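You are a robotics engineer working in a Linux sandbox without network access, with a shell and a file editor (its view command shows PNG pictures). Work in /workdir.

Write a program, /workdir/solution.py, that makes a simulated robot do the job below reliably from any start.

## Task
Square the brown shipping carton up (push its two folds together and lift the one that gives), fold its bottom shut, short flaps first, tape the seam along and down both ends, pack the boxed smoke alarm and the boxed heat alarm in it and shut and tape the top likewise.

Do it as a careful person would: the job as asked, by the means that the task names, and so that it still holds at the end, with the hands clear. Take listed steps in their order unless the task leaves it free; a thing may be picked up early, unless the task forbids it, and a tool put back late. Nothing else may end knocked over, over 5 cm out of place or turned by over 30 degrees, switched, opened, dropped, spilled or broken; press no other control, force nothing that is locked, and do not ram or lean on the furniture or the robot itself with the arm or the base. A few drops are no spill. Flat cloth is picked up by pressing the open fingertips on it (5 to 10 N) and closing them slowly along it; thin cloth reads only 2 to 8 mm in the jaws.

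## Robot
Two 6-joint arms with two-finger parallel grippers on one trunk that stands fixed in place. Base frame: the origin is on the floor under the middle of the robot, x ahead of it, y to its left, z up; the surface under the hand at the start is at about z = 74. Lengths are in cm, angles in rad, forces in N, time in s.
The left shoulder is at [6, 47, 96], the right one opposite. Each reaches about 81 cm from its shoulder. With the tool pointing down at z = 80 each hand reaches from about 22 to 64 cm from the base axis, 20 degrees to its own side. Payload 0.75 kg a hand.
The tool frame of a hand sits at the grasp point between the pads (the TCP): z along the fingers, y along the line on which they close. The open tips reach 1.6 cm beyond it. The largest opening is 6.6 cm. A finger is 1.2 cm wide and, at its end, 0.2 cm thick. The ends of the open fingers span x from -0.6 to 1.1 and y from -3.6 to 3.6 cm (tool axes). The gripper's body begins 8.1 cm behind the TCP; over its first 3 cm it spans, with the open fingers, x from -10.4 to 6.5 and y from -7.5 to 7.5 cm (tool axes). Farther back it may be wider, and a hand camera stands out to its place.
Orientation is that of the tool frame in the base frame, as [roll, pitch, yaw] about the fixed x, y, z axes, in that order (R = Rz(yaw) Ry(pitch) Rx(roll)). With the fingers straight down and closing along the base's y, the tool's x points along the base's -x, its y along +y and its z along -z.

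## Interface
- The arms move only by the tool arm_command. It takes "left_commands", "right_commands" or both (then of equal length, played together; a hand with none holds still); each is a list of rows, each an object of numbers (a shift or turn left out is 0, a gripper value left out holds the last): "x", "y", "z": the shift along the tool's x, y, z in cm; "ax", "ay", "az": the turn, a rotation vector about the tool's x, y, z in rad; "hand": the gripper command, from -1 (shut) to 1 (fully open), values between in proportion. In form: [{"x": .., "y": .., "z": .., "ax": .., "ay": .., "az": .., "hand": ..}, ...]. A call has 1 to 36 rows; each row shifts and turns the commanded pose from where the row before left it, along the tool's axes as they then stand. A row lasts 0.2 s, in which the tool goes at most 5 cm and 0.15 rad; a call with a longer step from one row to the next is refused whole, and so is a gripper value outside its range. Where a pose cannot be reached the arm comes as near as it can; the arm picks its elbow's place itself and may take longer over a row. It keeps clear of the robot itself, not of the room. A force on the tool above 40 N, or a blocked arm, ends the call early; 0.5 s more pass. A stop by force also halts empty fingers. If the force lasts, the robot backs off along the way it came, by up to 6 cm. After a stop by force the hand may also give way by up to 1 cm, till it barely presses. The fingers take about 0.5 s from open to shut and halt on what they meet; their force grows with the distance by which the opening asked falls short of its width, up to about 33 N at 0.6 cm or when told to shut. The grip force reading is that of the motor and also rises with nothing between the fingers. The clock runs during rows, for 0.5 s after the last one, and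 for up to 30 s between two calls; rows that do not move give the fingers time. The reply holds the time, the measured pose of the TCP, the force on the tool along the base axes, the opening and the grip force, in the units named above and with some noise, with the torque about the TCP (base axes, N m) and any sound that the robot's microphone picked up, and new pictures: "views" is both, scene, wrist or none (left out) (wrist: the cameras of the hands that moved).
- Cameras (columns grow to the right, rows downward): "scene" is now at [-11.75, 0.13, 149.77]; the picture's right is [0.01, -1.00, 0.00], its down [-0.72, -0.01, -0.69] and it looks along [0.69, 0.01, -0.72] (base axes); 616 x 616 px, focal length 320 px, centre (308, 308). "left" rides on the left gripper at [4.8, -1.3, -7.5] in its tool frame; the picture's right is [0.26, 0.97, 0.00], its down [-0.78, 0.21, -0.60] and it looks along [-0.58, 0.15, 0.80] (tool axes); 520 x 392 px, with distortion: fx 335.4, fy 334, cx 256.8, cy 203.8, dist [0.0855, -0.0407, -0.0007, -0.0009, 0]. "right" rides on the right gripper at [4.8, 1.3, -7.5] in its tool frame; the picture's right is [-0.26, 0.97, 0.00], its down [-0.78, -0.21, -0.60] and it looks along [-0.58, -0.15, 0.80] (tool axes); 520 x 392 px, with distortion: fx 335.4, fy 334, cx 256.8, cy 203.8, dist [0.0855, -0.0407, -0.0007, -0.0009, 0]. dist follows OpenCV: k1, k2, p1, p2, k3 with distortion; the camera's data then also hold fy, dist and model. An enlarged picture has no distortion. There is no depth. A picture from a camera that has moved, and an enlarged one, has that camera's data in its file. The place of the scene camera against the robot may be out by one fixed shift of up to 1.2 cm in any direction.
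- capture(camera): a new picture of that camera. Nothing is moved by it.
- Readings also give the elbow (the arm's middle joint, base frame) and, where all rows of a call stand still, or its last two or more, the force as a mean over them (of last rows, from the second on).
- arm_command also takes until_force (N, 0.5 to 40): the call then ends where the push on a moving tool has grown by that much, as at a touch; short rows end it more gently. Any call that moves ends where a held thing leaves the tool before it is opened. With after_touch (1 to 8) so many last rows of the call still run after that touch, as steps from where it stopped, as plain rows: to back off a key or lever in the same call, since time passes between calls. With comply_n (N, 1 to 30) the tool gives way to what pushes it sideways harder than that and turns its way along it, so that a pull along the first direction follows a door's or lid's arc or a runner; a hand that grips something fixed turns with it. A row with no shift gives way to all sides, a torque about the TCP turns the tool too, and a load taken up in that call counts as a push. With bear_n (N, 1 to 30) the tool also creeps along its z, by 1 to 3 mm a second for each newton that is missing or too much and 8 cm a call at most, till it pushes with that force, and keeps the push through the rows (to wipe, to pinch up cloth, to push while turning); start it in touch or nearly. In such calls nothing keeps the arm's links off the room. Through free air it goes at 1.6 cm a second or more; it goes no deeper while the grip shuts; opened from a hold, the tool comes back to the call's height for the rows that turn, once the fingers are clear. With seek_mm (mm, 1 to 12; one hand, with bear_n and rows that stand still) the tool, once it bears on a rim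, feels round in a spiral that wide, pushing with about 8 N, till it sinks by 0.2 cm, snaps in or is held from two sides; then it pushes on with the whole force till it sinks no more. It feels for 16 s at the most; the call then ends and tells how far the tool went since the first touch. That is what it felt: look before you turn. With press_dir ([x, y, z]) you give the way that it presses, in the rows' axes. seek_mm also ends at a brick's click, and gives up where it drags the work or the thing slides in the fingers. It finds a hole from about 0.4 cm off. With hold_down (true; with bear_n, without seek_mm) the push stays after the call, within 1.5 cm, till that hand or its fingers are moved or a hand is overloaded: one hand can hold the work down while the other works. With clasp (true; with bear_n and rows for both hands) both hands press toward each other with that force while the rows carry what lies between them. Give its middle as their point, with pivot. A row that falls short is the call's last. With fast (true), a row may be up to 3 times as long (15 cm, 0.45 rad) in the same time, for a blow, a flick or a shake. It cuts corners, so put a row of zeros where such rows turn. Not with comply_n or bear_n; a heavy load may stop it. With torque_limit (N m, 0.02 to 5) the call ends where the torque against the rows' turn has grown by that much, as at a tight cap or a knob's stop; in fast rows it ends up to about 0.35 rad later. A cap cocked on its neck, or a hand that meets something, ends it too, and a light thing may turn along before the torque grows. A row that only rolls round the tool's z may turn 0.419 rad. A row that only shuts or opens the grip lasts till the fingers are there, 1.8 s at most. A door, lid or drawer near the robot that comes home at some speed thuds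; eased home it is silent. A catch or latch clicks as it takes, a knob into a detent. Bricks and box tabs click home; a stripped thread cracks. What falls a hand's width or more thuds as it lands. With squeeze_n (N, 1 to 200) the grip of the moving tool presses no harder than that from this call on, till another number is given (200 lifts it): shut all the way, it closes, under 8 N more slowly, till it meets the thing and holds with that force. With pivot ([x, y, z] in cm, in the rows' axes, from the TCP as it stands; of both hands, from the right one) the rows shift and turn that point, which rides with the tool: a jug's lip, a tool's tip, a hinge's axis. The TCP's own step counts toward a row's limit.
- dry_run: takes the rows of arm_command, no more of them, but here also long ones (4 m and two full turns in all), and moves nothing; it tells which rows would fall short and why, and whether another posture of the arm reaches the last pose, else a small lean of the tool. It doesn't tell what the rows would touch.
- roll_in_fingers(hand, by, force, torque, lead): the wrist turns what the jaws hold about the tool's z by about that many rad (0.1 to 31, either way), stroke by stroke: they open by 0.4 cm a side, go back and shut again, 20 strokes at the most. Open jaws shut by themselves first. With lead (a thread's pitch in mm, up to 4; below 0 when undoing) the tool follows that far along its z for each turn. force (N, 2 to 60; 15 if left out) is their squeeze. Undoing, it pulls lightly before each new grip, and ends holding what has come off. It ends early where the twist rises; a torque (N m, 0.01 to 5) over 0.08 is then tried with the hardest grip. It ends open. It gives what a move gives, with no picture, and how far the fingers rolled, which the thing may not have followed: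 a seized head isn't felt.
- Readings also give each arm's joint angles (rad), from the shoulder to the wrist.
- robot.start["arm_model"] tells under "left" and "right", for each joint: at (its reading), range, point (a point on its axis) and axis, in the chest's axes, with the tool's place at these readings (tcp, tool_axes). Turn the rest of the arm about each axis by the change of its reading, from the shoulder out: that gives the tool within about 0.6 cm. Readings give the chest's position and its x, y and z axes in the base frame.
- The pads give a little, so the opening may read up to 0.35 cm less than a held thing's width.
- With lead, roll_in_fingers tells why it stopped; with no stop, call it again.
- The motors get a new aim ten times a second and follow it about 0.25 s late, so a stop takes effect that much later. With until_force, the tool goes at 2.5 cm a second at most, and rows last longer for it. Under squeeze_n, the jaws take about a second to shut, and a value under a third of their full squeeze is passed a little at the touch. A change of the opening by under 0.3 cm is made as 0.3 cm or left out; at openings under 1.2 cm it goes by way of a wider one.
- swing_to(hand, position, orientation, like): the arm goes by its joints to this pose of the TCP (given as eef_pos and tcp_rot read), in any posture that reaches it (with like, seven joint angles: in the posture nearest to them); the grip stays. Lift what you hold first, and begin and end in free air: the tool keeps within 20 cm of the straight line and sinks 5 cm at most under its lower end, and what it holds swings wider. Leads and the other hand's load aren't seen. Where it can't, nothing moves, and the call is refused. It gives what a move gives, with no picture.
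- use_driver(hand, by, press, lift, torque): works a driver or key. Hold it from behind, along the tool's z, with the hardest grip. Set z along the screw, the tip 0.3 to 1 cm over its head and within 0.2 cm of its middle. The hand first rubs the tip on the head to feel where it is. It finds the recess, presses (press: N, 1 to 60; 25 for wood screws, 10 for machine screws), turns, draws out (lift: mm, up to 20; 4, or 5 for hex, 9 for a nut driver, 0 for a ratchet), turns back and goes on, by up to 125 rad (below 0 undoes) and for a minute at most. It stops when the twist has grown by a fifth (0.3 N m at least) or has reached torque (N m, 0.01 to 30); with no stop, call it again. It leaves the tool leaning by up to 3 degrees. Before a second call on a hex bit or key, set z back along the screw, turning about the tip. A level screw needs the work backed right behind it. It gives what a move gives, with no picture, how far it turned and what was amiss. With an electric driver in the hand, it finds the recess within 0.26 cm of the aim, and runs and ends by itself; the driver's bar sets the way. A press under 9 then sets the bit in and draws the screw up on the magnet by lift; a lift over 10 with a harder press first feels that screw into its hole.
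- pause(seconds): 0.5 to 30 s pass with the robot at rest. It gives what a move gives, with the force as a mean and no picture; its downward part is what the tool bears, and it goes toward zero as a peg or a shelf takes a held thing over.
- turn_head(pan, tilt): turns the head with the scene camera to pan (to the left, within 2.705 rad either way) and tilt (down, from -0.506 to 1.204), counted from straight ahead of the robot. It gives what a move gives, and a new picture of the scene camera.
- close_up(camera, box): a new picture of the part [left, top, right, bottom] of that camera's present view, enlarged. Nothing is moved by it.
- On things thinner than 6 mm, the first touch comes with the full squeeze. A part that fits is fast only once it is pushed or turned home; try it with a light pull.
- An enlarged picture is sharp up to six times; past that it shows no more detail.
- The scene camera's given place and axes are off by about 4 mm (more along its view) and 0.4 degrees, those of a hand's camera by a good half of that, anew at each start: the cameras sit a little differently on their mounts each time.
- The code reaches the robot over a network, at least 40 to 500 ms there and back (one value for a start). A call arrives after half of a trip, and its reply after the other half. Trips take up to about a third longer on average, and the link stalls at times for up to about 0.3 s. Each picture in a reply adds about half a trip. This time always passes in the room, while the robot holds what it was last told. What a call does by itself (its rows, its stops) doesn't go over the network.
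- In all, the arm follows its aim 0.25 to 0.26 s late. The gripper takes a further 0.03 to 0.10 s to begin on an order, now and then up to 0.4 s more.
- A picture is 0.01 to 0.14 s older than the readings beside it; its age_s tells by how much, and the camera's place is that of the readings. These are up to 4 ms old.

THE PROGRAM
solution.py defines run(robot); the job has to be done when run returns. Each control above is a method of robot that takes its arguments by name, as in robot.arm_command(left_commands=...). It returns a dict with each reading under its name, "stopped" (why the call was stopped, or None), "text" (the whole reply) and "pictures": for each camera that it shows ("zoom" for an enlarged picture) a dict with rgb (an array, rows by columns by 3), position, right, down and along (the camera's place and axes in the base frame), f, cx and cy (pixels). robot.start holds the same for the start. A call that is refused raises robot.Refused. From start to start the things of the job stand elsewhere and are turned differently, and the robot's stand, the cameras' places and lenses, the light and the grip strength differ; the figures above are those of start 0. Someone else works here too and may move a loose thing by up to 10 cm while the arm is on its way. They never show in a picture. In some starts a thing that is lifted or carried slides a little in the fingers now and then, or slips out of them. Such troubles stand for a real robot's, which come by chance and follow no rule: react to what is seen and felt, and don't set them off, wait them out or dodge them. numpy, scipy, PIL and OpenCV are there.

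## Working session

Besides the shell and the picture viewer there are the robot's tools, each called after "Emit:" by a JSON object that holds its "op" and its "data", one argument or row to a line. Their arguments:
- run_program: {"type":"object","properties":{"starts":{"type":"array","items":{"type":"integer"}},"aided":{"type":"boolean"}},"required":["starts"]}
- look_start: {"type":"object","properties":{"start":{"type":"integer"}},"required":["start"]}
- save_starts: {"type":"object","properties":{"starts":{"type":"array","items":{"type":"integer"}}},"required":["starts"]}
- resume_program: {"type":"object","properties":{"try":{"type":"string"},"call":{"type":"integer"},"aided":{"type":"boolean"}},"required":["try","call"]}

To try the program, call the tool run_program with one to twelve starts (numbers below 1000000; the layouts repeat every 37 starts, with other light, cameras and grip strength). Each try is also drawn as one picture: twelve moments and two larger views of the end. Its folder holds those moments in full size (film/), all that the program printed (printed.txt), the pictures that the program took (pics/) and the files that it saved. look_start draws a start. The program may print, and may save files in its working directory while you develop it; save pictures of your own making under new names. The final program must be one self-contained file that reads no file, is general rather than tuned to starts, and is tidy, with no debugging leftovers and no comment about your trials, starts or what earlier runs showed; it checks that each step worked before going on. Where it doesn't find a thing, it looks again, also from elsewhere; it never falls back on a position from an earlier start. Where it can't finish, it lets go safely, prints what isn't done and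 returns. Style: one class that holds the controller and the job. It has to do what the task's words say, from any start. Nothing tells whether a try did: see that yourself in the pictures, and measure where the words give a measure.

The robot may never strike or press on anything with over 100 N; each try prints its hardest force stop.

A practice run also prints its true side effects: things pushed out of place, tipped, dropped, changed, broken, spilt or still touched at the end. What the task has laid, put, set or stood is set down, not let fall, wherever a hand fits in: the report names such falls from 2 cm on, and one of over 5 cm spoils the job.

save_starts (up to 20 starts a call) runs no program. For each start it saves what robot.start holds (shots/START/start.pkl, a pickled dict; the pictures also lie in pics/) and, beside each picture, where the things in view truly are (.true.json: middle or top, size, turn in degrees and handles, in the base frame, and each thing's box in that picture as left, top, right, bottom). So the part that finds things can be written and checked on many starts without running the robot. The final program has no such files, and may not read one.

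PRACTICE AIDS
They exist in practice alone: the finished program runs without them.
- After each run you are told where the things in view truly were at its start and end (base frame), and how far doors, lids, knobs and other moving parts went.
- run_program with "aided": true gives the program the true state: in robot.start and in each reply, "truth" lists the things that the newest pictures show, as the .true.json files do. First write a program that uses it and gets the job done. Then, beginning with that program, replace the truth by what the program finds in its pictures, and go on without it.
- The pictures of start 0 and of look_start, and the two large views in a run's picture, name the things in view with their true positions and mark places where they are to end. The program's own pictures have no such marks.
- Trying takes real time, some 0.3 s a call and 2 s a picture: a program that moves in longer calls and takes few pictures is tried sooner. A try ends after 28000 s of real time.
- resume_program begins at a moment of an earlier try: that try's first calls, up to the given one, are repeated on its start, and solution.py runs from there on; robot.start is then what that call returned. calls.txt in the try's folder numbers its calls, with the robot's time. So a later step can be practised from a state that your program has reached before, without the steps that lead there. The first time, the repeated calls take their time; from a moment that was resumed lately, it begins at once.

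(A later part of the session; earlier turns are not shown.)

Emit:
{"op": "run_program", "data": {
  "starts": [3,12,15,20],
  "aided": true
}}

```text
start 3: the program ran to its end; ended at 848 s after 417 calls; force stops 0; side effects: none; picture: runs/100_start3/film.png
truly, at the start (base frame, cm): brown shipping carton middle [39.5, -11.6, 74.2], turned -80.0 degrees; boxed smoke alarm middle [28.8, 9.6, 79.2], turned -124.0 degrees; brown shipping carton inside top [33.9, -12.7, 82.8], turned -80.0 degrees; boxed heat alarm middle [42.1, 13.9, 79.2], turned -58.0 degrees; brown shipping carton left bottom flap middle [28.8, -10.0, 74.9], turned to 0.0 degrees (shut 90.0, open 0.0); brown shipping carton front bottom flap middle [29.1, -13.6, 74.2], turned to 0.0 degrees (shut 90.0, open 0.0); brown shipping carton left wall middle [38.9, -8.2, 74.9], turned to 2.0 degrees (shut 90.0, open 0.0); brown shipping carton back bottom flap middle [32.2, -30.3, 75.2], turned to 0.0 degrees (shut 90.0, open 0.0); brown shipping carton back wall middle [42.6, -28.3, 75.2], turned to 178.0 degrees (shut 90.0, open 0.0); brown shipping carton left top flap middle [49.0, -6.3, 74.9], turned to 0.0 degrees (shut 90.0, open 0.0); brown shipping carton front top flap middle [50.0, -9.7, 74.2], turned to 0.0 degrees (shut 90.0, open 0.0); brown shipping carton back top flap middle [53.1, -26.4, 75.2], turned to 0.0 degrees (shut 90.0, open 0.0); carton leaflet middle [69.8, -7.0, 87.3], turned -77.0 degrees
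truly, at the end (base frame, cm): brown shipping carton middle [43.3, -8.1, 80.5], turned -42.0 degrees; boxed smoke alarm middle [42.1, -18.7, 79.9], turned 138.0 degrees; brown shipping carton inside top [37.5, -14.6, 74.8], turned -42.0 degrees; boxed heat alarm middle [33.5, -10.8, 79.9], turned -42.0 degrees; brown shipping carton back top flap middle [34.6, -17.8, 86.8], turned to 90.2 degrees (shut 90.0, open 0.0); brown shipping carton right top flap middle [43.3, -19.8, 86.4], turned to 90.0 degrees (shut 90.0, open 0.0); brown shipping carton back wall middle [31.7, -21.1, 80.5], turned to 90.1 degrees (shut 90.0, open 0.0); brown shipping carton front top flap middle [40.4, -11.3, 86.8], turned to 90.2 degrees (shut 90.0, open 0.0); brown shipping carton right wall middle [46.5, -22.7, 80.5], turned to 89.9 degrees (shut 90.0, open 0.0); brown shipping carton left top flap middle [31.6, -9.3, 86.4], turned to 90.0 degrees (shut 90.0, open 0.0); red tape gun middle [42.8, -53.8, 76.9], turned 5.0 degrees
truly, parts that move: brown shipping carton left bottom flap turns from 90 (shut) to 0 (open) degrees: 0 at the start, 0 to 101.6 on the way, 89.7 at the end; brown shipping carton front bottom flap turns from 90 (shut) to 0 (open) degrees: 0 at the start, -1.1 to 90.3 on the way, 90 at the end; brown shipping carton left wall turns from 90 (shut) to 0 (open) degrees: 2 at the start, 2 to 135 on the way, 89.9 at the end; brown shipping carton back bottom flap turns from 90 (shut) to 0 (open) degrees: 0 at the start, -4.3 to 90.3 on the way, 90 at the end; brown shipping carton back wall turns from 90 (shut) to 0 (open) degrees: 178 at the start, 45 to 178 on the way, 90.1 at the end; brown shipping carton left top flap turns from 90 (shut) to 0 (open) degrees: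 0 at the start, 0 to 97.9 on the way, 90 at the end; brown shipping carton front top flap turns from 90 (shut) to 0 (open) degrees: 0 at the start, -8.9 to 90.3 on the way, 90.2 at the end; brown shipping carton back top flap turns from 90 (shut) to 0 (open) degrees: 0 at the start, -6 to 90.3 on the way, 90.2 at the end
417 end  | (37.5 -14.6 80.5|48) wall - B - - - 90 T 90 90 90 90

start 12: the program ran to its end; ended at 499 s after 246 calls; force stops 0; side effects: shipper back bottom is still touched; shipper front bottom is still touched; sh smoke is still touched; sh heat is still touched; picture: runs/100_start12/film.png
truly, at the start (base frame, cm): brown shipping carton middle [38.1, -1.4, 74.2], turned -72.0 degrees; boxed smoke alarm middle [32.3, 28.4, 79.2], turned 97.0 degrees; brown shipping carton inside top [32.7, -3.1, 82.8], turned -72.0 degrees; boxed heat alarm middle [46.7, 20.5, 79.2], turned 4.0 degrees; brown shipping carton left wall middle [37.0, 2.0, 74.9], turned to 2.0 degrees (shut 90.0, open 0.0); brown shipping carton left bottom flap middle [27.3, -1.2, 74.9], turned to 0.0 degrees (shut 90.0, open 0.0); brown shipping carton front bottom flap middle [28.0, -4.6, 74.2], turned to 0.0 degrees (shut 90.0, open 0.0); brown shipping carton back wall middle [43.3, -17.5, 75.2], turned to 178.0 degrees (shut 90.0, open 0.0); brown shipping carton back bottom flap middle [33.2, -20.8, 75.2], turned to 0.0 degrees (shut 90.0, open 0.0); brown shipping carton left top flap middle [46.7, 5.2, 74.9], turned to 0.0 degrees (shut 90.0, open 0.0); brown shipping carton front top flap middle [48.2, 1.9, 74.2], turned to 0.0 degrees (shut 90.0, open 0.0); brown shipping carton back top flap middle [53.5, -14.2, 75.2], turned to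 0.0 degrees (shut 90.0, open 0.0); carton leaflet middle [74.9, -8.7, 87.3], turned -100.0 degrees
truly, at the end (base frame, cm): brown shipping carton middle [30.8, -20.5, 88.9], turned -41.0 degrees; boxed smoke alarm middle [-1.8, 0.5, 88.5], turned -91.0 degrees; brown shipping carton inside top [36.5, -14.0, 94.6], turned -41.0 degrees; boxed heat alarm middle [9.2, -0.1, 88.5], turned 90.0 degrees; brown shipping carton left bottom flap middle [30.6, -8.9, 94.8], turned to 90.0 degrees (shut 90.0, open 0.0); brown shipping carton front bottom flap middle [33.7, -17.3, 95.4], turned to 87.3 degrees (shut 90.0, open 0.0); brown shipping carton back bottom flap middle [39.5, -10.8, 95.2], turned to 90.3 degrees (shut 90.0, open 0.0); brown shipping carton left wall middle [27.4, -6.0, 88.9], turned to 89.6 degrees (shut 90.0, open 0.0); brown shipping carton back wall middle [42.3, -7.5, 88.9], turned to 90.4 degrees (shut 90.0, open 0.0); red tape gun middle [47.4, -43.8, 76.9], turned 5.0 degrees; brown shipping carton left top flap middle [27.4, -6.0, 78.6], turned to 0.0 degrees (shut 90.0, open 0.0); brown shipping carton front top flap middle [30.9, -20.5, 78.3], turned to 1.0 degrees (shut 90.0, open 0.0); orange dust cap middle [43.5, -65.5, 75.0], turned -90.0 degrees; brown shipping carton right top flap middle [45.8, -22.0, 78.7], turned to 0.0 degrees (shut 90.0, open 0.0); alarm cover middle [56.0, -65.5, 76.4], turned -65.0 degrees; small circuit board middle [32.5, -67.9, 76.1], turned -90.0 degrees
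truly, parts that move: brown shipping carton left wall turns from 90 (shut) to 0 (open) degrees: 2 at the start, 2 to 135 on the way, 89.6 at the end; brown shipping carton left bottom flap turns from 90 (shut) to 0 (open) degrees: 0 at the start, 0 to 104.2 on the way, 90 at the end; brown shipping carton front bottom flap turns from 90 (shut) to 0 (open) degrees: 0 at the start, -1.5 to 90.3 on the way, 87.3 at the end; brown shipping carton back wall turns from 90 (shut) to 0 (open) degrees: 178 at the start, 45 to 178 on the way, 90.4 at the end; brown shipping carton back bottom flap turns from 90 (shut) to 0 (open) degrees: 0 at the start, -4.9 to 90.3 on the way, 90.3 at the end; brown shipping carton left top flap turns from 90 (shut) to 0 (open) degrees: 0 at the start, 0 to 0 on the way, 0 at the end; brown shipping carton front top flap turns from 90 (shut) to 0 (open) degrees: 0 at the start, 0 to 3.8 on the way, 1 at the end; brown shipping carton back top flap turns from 90 (shut) to 0 (open) degrees: 0 at the start, -1.7 to 5.2 on the way, 1 at the end
  TEXT 173 right hand out of reach, approached as far as the arm can: row 3 (row 3: the arm can't take that pose from thi
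174 retry tape a pose was out of reach  | (37.9 -14.8 88.9|47) wall 90 B 90 - 87 90 T 0 - 1 1
  TEXT 194 right hand out of reach, approached as far as the arm can: row 3 (row 3: the arm can't take that pose from thi
195 retry tape a pose was out of reach  | (36.9 -13.9 88.9|49) wall 90 B 90 - 87 90 T 0 - 1 1
  TEXT 224 right hand out of reach, approached as far as the arm can: row 3 (row 3: the arm can't take that pose from thi
225 retry tape a pose was out of reach  | (37.8 -14.8 88.9|48) wall 90 B 90 - 87 90 T 0 - 1 1
  TEXT 245 right hand out of reach, approached as far as the arm can: row 3 (row 3: the arm can't take that pose from thi
FAILED Trouble('a pose was out of reach') ['<lambda>:1336', 'persist:632', 'tape:1292', 'take_gun:1183', 'move:531', 'play:497', 'after_stop:508']
246 failed  | (36.5 -14.0 88.9|49) wall 90 B 90 - 87 90 T 0 - 1 1

start 15: the program ran to its end; ended at 1122 s after 509 calls; force stops 0; side effects: none; picture: runs/100_start15/film.png
truly, at the start (base frame, cm): brown shipping carton middle [42.2, -13.6, 74.2], turned -95.0 degrees; boxed smoke alarm middle [35.0, 18.5, 79.2], turned -89.0 degrees; brown shipping carton inside top [36.5, -13.0, 82.8], turned -95.0 degrees; boxed heat alarm middle [52.0, 17.8, 79.2], turned -13.0 degrees; brown shipping carton left bottom flap middle [32.3, -9.1, 74.9], turned to 0.0 degrees (shut 90.0, open 0.0); brown shipping carton front bottom flap middle [31.6, -12.5, 74.2], turned to 0.0 degrees (shut 90.0, open 0.0); brown shipping carton left wall middle [42.5, -10.1, 74.9], turned to 2.0 degrees (shut 90.0, open 0.0); brown shipping carton back bottom flap middle [30.0, -29.5, 75.2], turned to 0.0 degrees (shut 90.0, open 0.0); brown shipping carton back wall middle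 [40.6, -30.5, 75.2], turned to 178.0 degrees (shut 90.0, open 0.0); brown shipping carton left top flap middle [52.7, -11.0, 74.9], turned to 0.0 degrees (shut 90.0, open 0.0); brown shipping carton front top flap middle [52.8, -14.6, 74.2], turned to 0.0 degrees (shut 90.0, open 0.0); brown shipping carton back top flap middle [51.2, -31.5, 75.2], turned to 0.0 degrees (shut 90.0, open 0.0)
truly, at the end (base frame, cm): brown shipping carton middle [43.4, -8.0, 80.5], turned -42.0 degrees; brown shipping carton back top flap middle [35.2, -18.2, 86.8], turned to 90.2 degrees (shut 90.0, open 0.0); brown shipping carton right top flap middle [43.6, -20.1, 86.4], turned to 89.9 degrees (shut 90.0, open 0.0); brown shipping carton back wall middle [32.3, -21.4, 80.5], turned to 92.3 degrees (shut 90.0, open 0.0); brown shipping carton front top flap middle [40.5, -11.2, 86.8], turned to 90.2 degrees (shut 90.0, open 0.0); brown shipping carton right wall middle [46.9, -22.8, 80.5], turned to 87.7 degrees (shut 90.0, open 0.0); brown shipping carton left top flap middle [32.1, -9.3, 86.4], turned to 89.9 degrees (shut 90.0, open 0.0); red tape gun middle [43.0, -53.9, 76.9], turned 3.0 degrees
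truly, parts that move: brown shipping carton left bottom flap turns from 90 (shut) to 0 (open) degrees: 0 at the start, 0 to 102.7 on the way, 89.7 at the end; brown shipping carton front bottom flap turns from 90 (shut) to 0 (open) degrees: 0 at the start, -3.3 to 90.3 on the way, 90 at the end; brown shipping carton left wall turns from 90 (shut) to 0 (open) degrees: 2 at the start, 2 to 135 on the way, 87.7 at the end; brown shipping carton back bottom flap turns from 90 (shut) to 0 (open) degrees: 0 at the start, -5.2 to 90.3 on the way, 90 at the end; brown shipping carton back wall turns from 90 (shut) to 0 (open) degrees: 178 at the start, 45 to 178 on the way, 92.3 at the end; brown shipping carton left top flap turns from 90 (shut) to 0 (open) degrees: 0 at the start, 0 to 97.9 on the way, 89.9 at the end; brown shipping carton front top flap turns from 90 (shut) to 0 (open) degrees: 0 at the start, -9.3 to 90.3 on the way, 90.2 at the end; brown shipping carton back top flap turns from 90 (shut) to 0 (open) degrees: 0 at the start, -8 to 90.3 on the way, 90.2 at the end
173 retry tape the carton has been moved  | (37.4 -16.9 88.9|51) wall 88 B 90 - 50 90 T 0 - 4 -3
208 retry tape the carton has been moved  | (37.5 -16.9 88.9|51) wall 88 B 90 90 50 90 T 0 - 3 -3
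243 retry tape the carton has been moved  | (37.5 -16.9 88.9|51) wall 88 B 90 90 50 90 T 0 - 2 -3
509 end  | (37.8 -14.7 80.5|48) wall - B - - - 90 T 90 90 90 90

start 20: the program ran to its end; ended at 920 s after 433 calls; force stops 0; side effects: none; picture: runs/100_start20/film.png
truly, at the start (base frame, cm): brown shipping carton middle [45.8, -21.1, 74.2], turned -98.0 degrees; boxed smoke alarm middle [39.4, 6.1, 79.2], turned 48.0 degrees; brown shipping carton inside top [40.2, -20.3, 82.8], turned -98.0 degrees; boxed heat alarm middle [57.9, 4.8, 79.2], turned 152.0 degrees; brown shipping carton left bottom flap middle [36.2, -16.2, 74.9], turned to 0.0 degrees (shut 90.0, open 0.0); brown shipping carton front bottom flap middle [35.3, -19.6, 74.2], turned to 0.0 degrees (shut 90.0, open 0.0); brown shipping carton back bottom flap middle [33.0, -36.4, 75.2], turned to 0.0 degrees (shut 90.0, open 0.0); brown shipping carton left wall middle [46.3, -17.6, 74.9], turned to 2.0 degrees (shut 90.0, open 0.0); brown shipping carton back wall middle [43.5, -37.9, 75.2], turned to 178.0 degrees (shut 90.0, open 0.0); brown shipping carton left top flap middle [56.5, -19.0, 74.9], turned to 0.0 degrees (shut 90.0, open 0.0); brown shipping carton front top flap middle [56.4, -22.6, 74.2], turned to 0.0 degrees (shut 90.0, open 0.0)
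truly, at the end (base frame, cm): brown shipping carton middle [42.4, -7.5, 80.5], turned -41.0 degrees; brown shipping carton back top flap middle [34.0, -17.5, 86.8], turned to 90.1 degrees (shut 90.0, open 0.0); brown shipping carton right top flap middle [42.7, -19.3, 86.4], turned to 90.0 degrees (shut 90.0, open 0.0); brown shipping carton back wall middle [31.2, -20.7, 80.5], turned to 90.8 degrees (shut 90.0, open 0.0); brown shipping carton right wall middle [46.0, -22.1, 80.5], turned to 89.2 degrees (shut 90.0, open 0.0); brown shipping carton front top flap middle [39.6, -10.8, 86.8], turned to 90.3 degrees (shut 90.0, open 0.0); brown shipping carton left top flap middle [30.9, -8.9, 86.4], turned to 90.0 degrees (shut 90.0, open 0.0)
truly, parts that move: brown shipping carton left bottom flap turns from 90 (shut) to 0 (open) degrees: 0 at the start, 0 to 102.3 on the way, 89.7 at the end; brown shipping carton front bottom flap turns from 90 (shut) to 0 (open) degrees: 0 at the start, -5.7 to 90.3 on the way, 90 at the end; brown shipping carton back bottom flap turns from 90 (shut) to 0 (open) degrees: 0 at the start, -2.5 to 90.3 on the way, 90 at the end; brown shipping carton left wall turns from 90 (shut) to 0 (open) degrees: 2 at the start, 2 to 135 on the way, 89.2 at the end; brown shipping carton back wall turns from 90 (shut) to 0 (open) degrees: 178 at the start, 45 to 178 on the way, 90.8 at the end; brown shipping carton left top flap turns from 90 (shut) to 0 (open) degrees: 0 at the start, 0 to 97.9 on the way, 90 at the end; brown shipping carton front top flap turns from 90 (shut) to 0 (open) degrees: 0 at the start, -6.9 to 90.3 on the way, 90.3 at the end; brown shipping carton back top flap turns from 90 (shut) to 0 (open) degrees: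 0 at the start, -8.3 to 90.3 on the way, 90.1 at the end
433 end  | (36.8 -14.1 80.5|49) wall - B - - - 90 T 90 90 90 90
```

```bash
cd /workdir; sed -n '/folding the bottom/,/gun held/p' runs/100_start15/log.txt | cut -c1-170 | head -40; ls runs/100_start15/g1[5-7]*png
```

```text
== 128 t=271 4 folding the bottom shut
129 seen carton (37.6 -5.4 94.8|-1) 0.93 -3.00 6.90  ERR 0.16 -0.23 -0.2 | (37.4 -5.2 88.9|-1) wall 89 B 0 -0 0 0 T - -0 - -
133 short  
136 released  
138 wedge [ 4.43  4.79 -0.94]  
143 pinched [0.26]  
144 long creased  
145 long [-1.13  8.6   3.22]  
148 long shut [-1.7   9.07  1.57]  
153 pinched [0.26]  
154 long creased  
155 long [ 0.93 -8.85  3.06]  
157 long shut [ 1.78 -8.67  0.98]  
159 folded  
== 159 t=352 5 taping the bottom
160 seen carton (37.7 -5.7 94.8|-2) 0.93 -0.79  ERR 0.11 0.09 0.4 | (37.6 -5.7 88.9|-2) wall 90 B 87 88 52 49 T - -0 - -
163 still (37.7 -5.7 94.8|-2) (37.7 -5.6 94.8|-2) 554.54 555.73 0.92  
165 slide moved [ 5.97 10.66 -1.3 ] [ -5.5 -10.7  -1.5]  
169 seen carton (41.6 -16.8 94.8|55) 0.91 28.36  ERR 3.83 -2.21 5.3 | (37.8 -14.6 88.9|49) wall 90 B 87 87 50 48 T - -0 1 -
172 still (41.6 -16.8 94.8|55) (39.0 -17.3 94.8|51) 475.09 529.01 0.83  
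173 retry tape the carton has been moved  | (37.4 -16.9 88.9|51) wall 88 B 90 - 50 90 T 0 - 4 -3
184 seen carton (39.6 -18.3 94.8|54) 0.90 10.17  ERR 2.00 -1.08 2.2 | (37.5 -17.2 88.9|52) wall 88 B 89 89 50 52 T - -0 2 -
187 still (39.6 -18.3 94.8|54) (39.0 -18.3 94.8|52) 476.45 488.13 0.84  
189 slide moved [ 5.56 10.51  0.09] [ -5.56 -11.23  -1.4 ]  
193 seen carton (32.6 -18.8 94.8|28) 0.92 -3.01  ERR 0.15 0.02 1.4 | (32.5 -18.8 88.9|27) wall 88 B 89 89 50 51 T - - 0 2
195 seen carton (32.6 -18.8 94.8|28) 0.92 -3.30  ERR 0.13 0.02 1.4 | (32.5 -18.8 88.9|27) wall 88 B 89 89 50 51 T - - 0 2
198 still (32.6 -18.8 94.8|28) (33.1 -19.3 94.8|30) 548.47 552.47 0.90  
200 slide moved [ 6.02 10.61 -1.27] [ -5.44 -10.56  -1.49]  
204 seen carton (41.7 -16.7 94.8|55) 0.91 27.23  ERR 3.94 -2.27 6.4 | (37.8 -14.4 88.9|49) wall 88 B 89 89 50 51 T - -0 -0 -
207 still (41.7 -16.7 94.8|55) (38.8 -17.3 94.8|51) 471.54 532.57 0.82  
208 retry tape the carton has been moved  | (37.5 -16.9 88.9|51) wall 88 B 90 90 50 90 T 0 - 3 -3
219 seen carton (39.5 -18.4 94.8|53) 0.90 8.78  ERR 1.80 -0.96 2.4 | (37.7 -17.5 88.9|51) wall 88 B 89 89 50 53 T - -0 2 -
222 still (39.5 -18.4 94.8|53) (39.0 -18.4 94.8|52) 479.53 490.32 0.84  
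224 slide moved [ 5.56 10.47  0.  ] [ -5.79 -11.32  -1.3 ]  
228 seen carton (33.4 -20.0 94.8|29) 0.93 -2.11  ERR 0.34 -0.22 2.0 | (33.1 -19.8 88.9|27) wall 88 B 89 89 50 52 T - - 0 1
230 seen carton (33.4 -20.0 94.8|29) 0.92 -2.34  ERR 0.28 -0.15 1.8 | (33.1 -19.8 88.9|27) wall 88 B 89 89 50 52 T - - 0 1
233 still (33.4 -20.0 94.8|29) (33.8 -20.4 94.8|30) 557.84 560.25 0.91  
235 slide moved [ 5.85 10.58 -1.31] [ -5.59 -10.55  -1.4 ]  
239 seen carton (41.4 -16.6 94.8|55) 0.91 24.72  ERR 3.74 -2.14 5.7 | (37.7 -14.5 88.9|49) wall 88 B 89 89 50 52 T - -0 -0 -
242 still (41.4 -16.6 94.8|55) (38.8 -17.2 94.8|51) 475.43 531.24 0.82  
runs/100_start15/g160_carton.png
runs/100_start15/g163_still.png
runs/100_start15/g169_carton.png
runs/100_start15/g172_still.png
runs/100_start15/g173_retry.png
```

```bash
cd /workdir && wc -l src/*.py && ls
```

```text
  212 src/a_head.py
   29 src/b_things.py
  174 src/b_vision.py
  217 src/c_motion.py
  125 src/d_see.py
  599 src/e_job.py
  122 src/z_dev.py
 1478 total
build.py
cart.py
col.py
col2.py
dopt.py
e1.py
e10.py
e11.py
e12.py
e13.py
e14.py
e15.py
e16.py
e17.py
e18.py
e19.py
e2.py
e20.py
e21.py
e22.py
e23.py
e24.py
e3.py
e4.py
e5.py
e6.py
e7.py
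e8.py
e9.py
e9b.py
ed.py
fake.py
fitk.py
geo.py
grid.py
hv.py
k1.py
k2.py
k3.py
k4.py
k5.py
lg.py
lib.py
m.png
m2.png
maps.py
mk.sh
mont.py
pics
runs
shots
solution.py
src
start0
t1.py
t2.py
t3.py
t4.py
t5.py
tab.py
tips.pkl
v10.py
v11.py
v12.py
v2.py
v3.py
v4.py
v5.py
v6.py
v7.py
v8.py
v9.py
vc.py
vc2.py
vt.py
x1.py
x2.py
x3.py
x4.py
x5.py
x6.py
x7.py
```

```bash
cd /workdir && cat src/a_head.py src/b_things.py
```

```text
"""Erects a flat shipping carton, tapes its bottom, packs two boxed alarms and tapes its top.

Lengths are in cm, forces in N and angles in degrees, except for joint angles (rad).
A carton's frame has y along the seam, z up, and its origin in the middle of the
opening that faces up, level with the hinges of the short flaps.
"""
import re
from contextlib import suppress
from functools import partial
from itertools import cycle, product
from typing import NamedTuple, Optional

import cv2
import numpy as np
from scipy.optimize import least_squares, minimize
from scipy.spatial.transform import Rotation

SIDE = {"left": 1, "right": -1}
OTHER = {"left": "right", "right": "left"}
UP = np.array([0.0, 0.0, 1.0])
DOWN = np.diag([-1.0, 1.0, -1.0])  # fingers down, closing along y


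class Trouble(Exception):
    """A step of the job did not work."""


def vec(*values):
    return np.array(values, float)


def unit(v):
    return v / np.linalg.norm(v)


def turn(rotvec):
    return Rotation.from_rotvec(rotvec).as_matrix()


def rotvec(rot):
    return Rotation.from_matrix(rot).as_rotvec()


def rx(angle):
    return turn([np.radians(angle), 0, 0])


def ry(angle):
    return turn([0, np.radians(angle), 0])


def rz(angle):
    return turn([0, 0, np.radians(angle)])


def sin(angle):
    return np.sin(np.radians(angle))


def cos(angle):
    return np.cos(np.radians(angle))


def wrap(angle, period=360):
    return (angle + period / 2) % period - period / 2


class Place(NamedTuple):
    """An upright frame."""
    origin: np.ndarray
    yaw: float

    @property
    def rot(self):
        return rz(self.yaw)

    def at(self, x, y, z):
        return self.origin + self.rot @ vec(x, y, z)

    def local(self, point):
        return (point - self.origin) @ self.rot

    def raised(self, height):
        return Place(self.origin + height * UP, self.yaw)

    def toward(self, other, share):
        return Place(self.origin + share * (other.origin - self.origin),
                     self.yaw + share * (other.yaw - self.yaw))

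    def distance(self, other):
        return np.linalg.norm((other.origin - self.origin)[:2])


class Frame(NamedTuple):
    """The frame of a thing that need not be upright."""
    origin: np.ndarray
    rot: np.ndarray

    @classmethod
    def held(cls, pose, grasp):
        """From the pose of the tool, and from its pose in the thing's frame."""
        rot = pose.rot @ grasp.rot.T
        return cls(pose.pos - rot @ grasp.pos, rot)

    def local(self, point):
        return (point - self.origin) @ self.rot


# ---------------------------------------------------------------------------- the arms

SHOULDER = {"left": vec(6, 47, 96), "right": vec(6, -47, 96)}
JOINT_SIGN = {"left": vec(-1, 1, 1, -1, 1, -1), "right": np.ones(6)}
JOINT_LOW = vec(-3.054, -1.815, 0.035, -3.054, 0.1, -3.054)  # the wrist bends one way only
JOINT_HIGH = vec(3.054, 1.221, 3.106, 3.054, 2.199, 3.054)
UPPER_ARM, FOREARM, HAND = vec(5.96, 0, 30), 30.0, 19.98
STIFFNESS = vec(74, 270, 280, 74, 160, 11)  # N m / rad
FRICTION = vec(2.8, 0.6, 7.1, 3.8, 4.5, 2.6) / 1000  # rad by which a moving joint trails
SHOULDER_FRICTION = 0.029  # more of it, per metre that the hand reaches out
SAG = 9.2  # weight of the hand that the controller does not make up for
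OPEN = 6.6


def forward(hand, q):
    """TCP position, tool axes and Jacobian (m, rad) at the joint angles q."""
    upper = turn([0, 0, q[0]]) @ turn([0, q[1], 0])
    lower = upper @ turn([0, q[2], 0])
    rolled = lower @ turn([0, 0, q[3]])
    rot = rolled @ turn([0, q[4], 0]) @ turn([0, 0, q[5]])
    elbow = SHOULDER[hand] + upper @ UPPER_ARM
    wrist = elbow + FOREARM * lower[:, 2]
    tcp = wrist + HAND * rot[:, 2]
    axes = np.array([UP, upper[:, 1], upper[:, 1], lower[:, 2], rolled[:, 1], rot[:, 2]])
    pivots = np.array([SHOULDER[hand]] * 2 + [elbow] + [wrist] * 3)
    return tcp, rot, np.vstack([np.cross(axes, tcp - pivots).T / 100, axes.T])


def inverse(hand, pos, rot):
    """Joint angles for a pose; out of reach, the arm is stretched toward it."""
    wrist = pos - HAND * rot[:, 2] - SHOULDER[hand]
    upper, offset = np.linalg.norm(UPPER_ARM), np.arctan2(UPPER_ARM[0], UPPER_ARM[2])
    bend = np.arccos(np.clip((wrist @ wrist - upper ** 2 - FOREARM ** 2) / (2 * upper * FOREARM), -1, 1))
    waist = np.arctan2(wrist[1], wrist[0])
    shoulder = (np.arctan2(np.hypot(*wrist[:2]), wrist[2]) - offset
                - np.arctan2(FOREARM * np.sin(bend), upper + FOREARM * np.cos(bend)))
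    rest = (turn([0, 0, waist]) @ turn([0, shoulder + bend + offset, 0])).T @ rot
    return vec(waist, shoulder, bend + offset, np.arctan2(rest[1, 2], rest[0, 2]),
               np.arccos(np.clip(rest[2, 2], -1, 1)), np.arctan2(rest[2, 1], -rest[2, 0]))


class Aim(NamedTuple):
    """A pose of the TCP, the opening, and the force and torque (N m) to exert there."""
    pos: np.ndarray
    rot: np.ndarray
    jaw: Optional[float] = None
    wrench: np.ndarray = np.zeros(6)

    @classmethod
    def touching(cls, point, rot, tip, jaw=None, force=(0, 0, 0)):
        """Puts the tool's point `tip` at `point` and pushes there with `force`."""
        lever = rot @ tip
        return cls(point - lever, rot, jaw, np.r_[force, np.cross(lever, force) / 100])

    def shifted(self, shift):
        return self._replace(pos=self.pos + shift)

    def slack(self):
        return self._replace(wrench=np.zeros(6))

    def toward(self, other, share):
        return Aim(self.pos + share * (other.pos - self.pos),
                   self.rot @ turn(share * rotvec(self.rot.T @ other.rot)), other.jaw,
                   self.wrench + share * (other.wrench - self.wrench))

    def steps_to(self, other, shift, angle):
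        """How many rows it takes to the other aim, with the push changing gently, too."""
        return max(1, int(np.ceil(max(np.linalg.norm(other.pos - self.pos) / shift,
                                      np.linalg.norm(rotvec(self.rot.T @ other.rot)) / angle,
                                      np.linalg.norm((other.wrench - self.wrench)[:3]) / 4))))


def offset_pose(hand, pose, offset):
    """Where the tool is if the joints stand that far from those of the pose."""
    return Aim(*forward(hand, inverse(hand, pose.pos, pose.rot) + offset)[:2])


def joint_margin(hand, aims):
    """How far (rad) the arm keeps from its limits and from being stretched along these aims."""
    q = np.array([inverse(hand, aim.pos, aim.rot) for aim in aims])
    if len(q) > 1 and np.abs(np.diff(q, axis=0)).max() > np.pi:
        return -1.0
    return min((q - JOINT_LOW).min(), (JOINT_HIGH - q).min(), q[:, 2].min() - 0.3)


def hand_outline(jaw):
    """Points on the outside of the gripper, in its tool frame."""
    points = []
    for share in np.linspace(0, 1, 5):
        half, thick, z = 0.6 + 2.3 * share, 0.2 + 2.5 * share, 1.6 - 6.2 * share
        points += [(x * half, y * (jaw / 2 + t), z) for x in (-1, 1) for y in (-1, 1) for t in (0, thick)]
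    for xs, ys, zs in (((-2, 2), (-7.5, -4, 0, 4, 7.5), (-7.3, -9.8)), ((2, 6.3), (-2.5, 2.5), (-6.8, -9)),
                       ((-11.5, -8, -4), (-2.7, 2.7), (-9.7, -13.8)), ((-4, 3), (-3.5, 3.5), (-16, -23))):
        points += [(x, y, z) for x in xs for y in ys for z in zs]
    return np.array(points, float)


def leaning(hand, lean, roll=0, forward_lean=0):
    """Tool axes that lean toward the hand's own side; at roll 0 they close along x, camera below."""
    side = SIDE[hand]
    return ry(forward_lean) @ rx(-side * lean) @ rz(-side * (90 + roll)) @ DOWN


HOME = {hand: Aim(vec(30, side * 40, 112), leaning(hand, 20, -60)) for hand, side in SIDE.items()}

# ---------------------------------------------------------------------------- the things

TABLE, DECK, DECK_EDGE = 74.0, 83.3, 18.3  # the deck is the plate that carries the arms
BOARD = 0.35
LENGTH, WIDTH, HEIGHT, FLAP = 24.0, 17.0, 12.6, 8.6  # of the carton, inside
END, FLANK = LENGTH / 2 + BOARD, WIDTH / 2 + BOARD  # outer faces, from its middle
FLAT = LENGTH + WIDTH
TUBE = HEIGHT + 2 * FLAP - 0.2
HINGES = {"bottom": TABLE + 20.85, "top": TABLE + 12.43}  # of the short flaps, with that end up
BOX = vec(10.4, 5.2, 10.4)
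BOX_WEIGHT, GUN_WEIGHT = 1.7, 4.0
BOXES = {"smoke alarm": "red", "heat alarm": "blue"}

# The gun's frame: x from the handle to the roller, z along the roller; it travels toward -y.
GUN_MIDDLE, GUN_ROLLER = vec(0, 0, 2.9), vec(14.3, -5.15, 2.95)
HANDLE = 2.2  # as the jaws read it
GUN_GIVE = 0.2  # cm by which the roller yields to each newton, unseen by the joints
GUN_GRASP = Aim(vec(-4.2, -1.69, 2.7), ry(-45) @ DOWN @ rz(180))
GUN_SAG = 8  # by which it turns in the pads, until its handle lies against the palm

TIP = vec(0, 0, 1.6)
UPPER_CORNER, LOWER_CORNER = vec(-0.6, 0, 1.6), vec(0.6, 0, 1.6)  # of a leaning hand's tips


def clearance(points, place, size):
    """Distance of points from a cuboid that stands on `place`."""
    outside = np.abs(place.local(points) - size[2] / 2 * UP) - size / 2
    return (np.linalg.norm(np.maximum(outside, 0), axis=1) + np.minimum(outside.max(axis=1), 0)).min()
```

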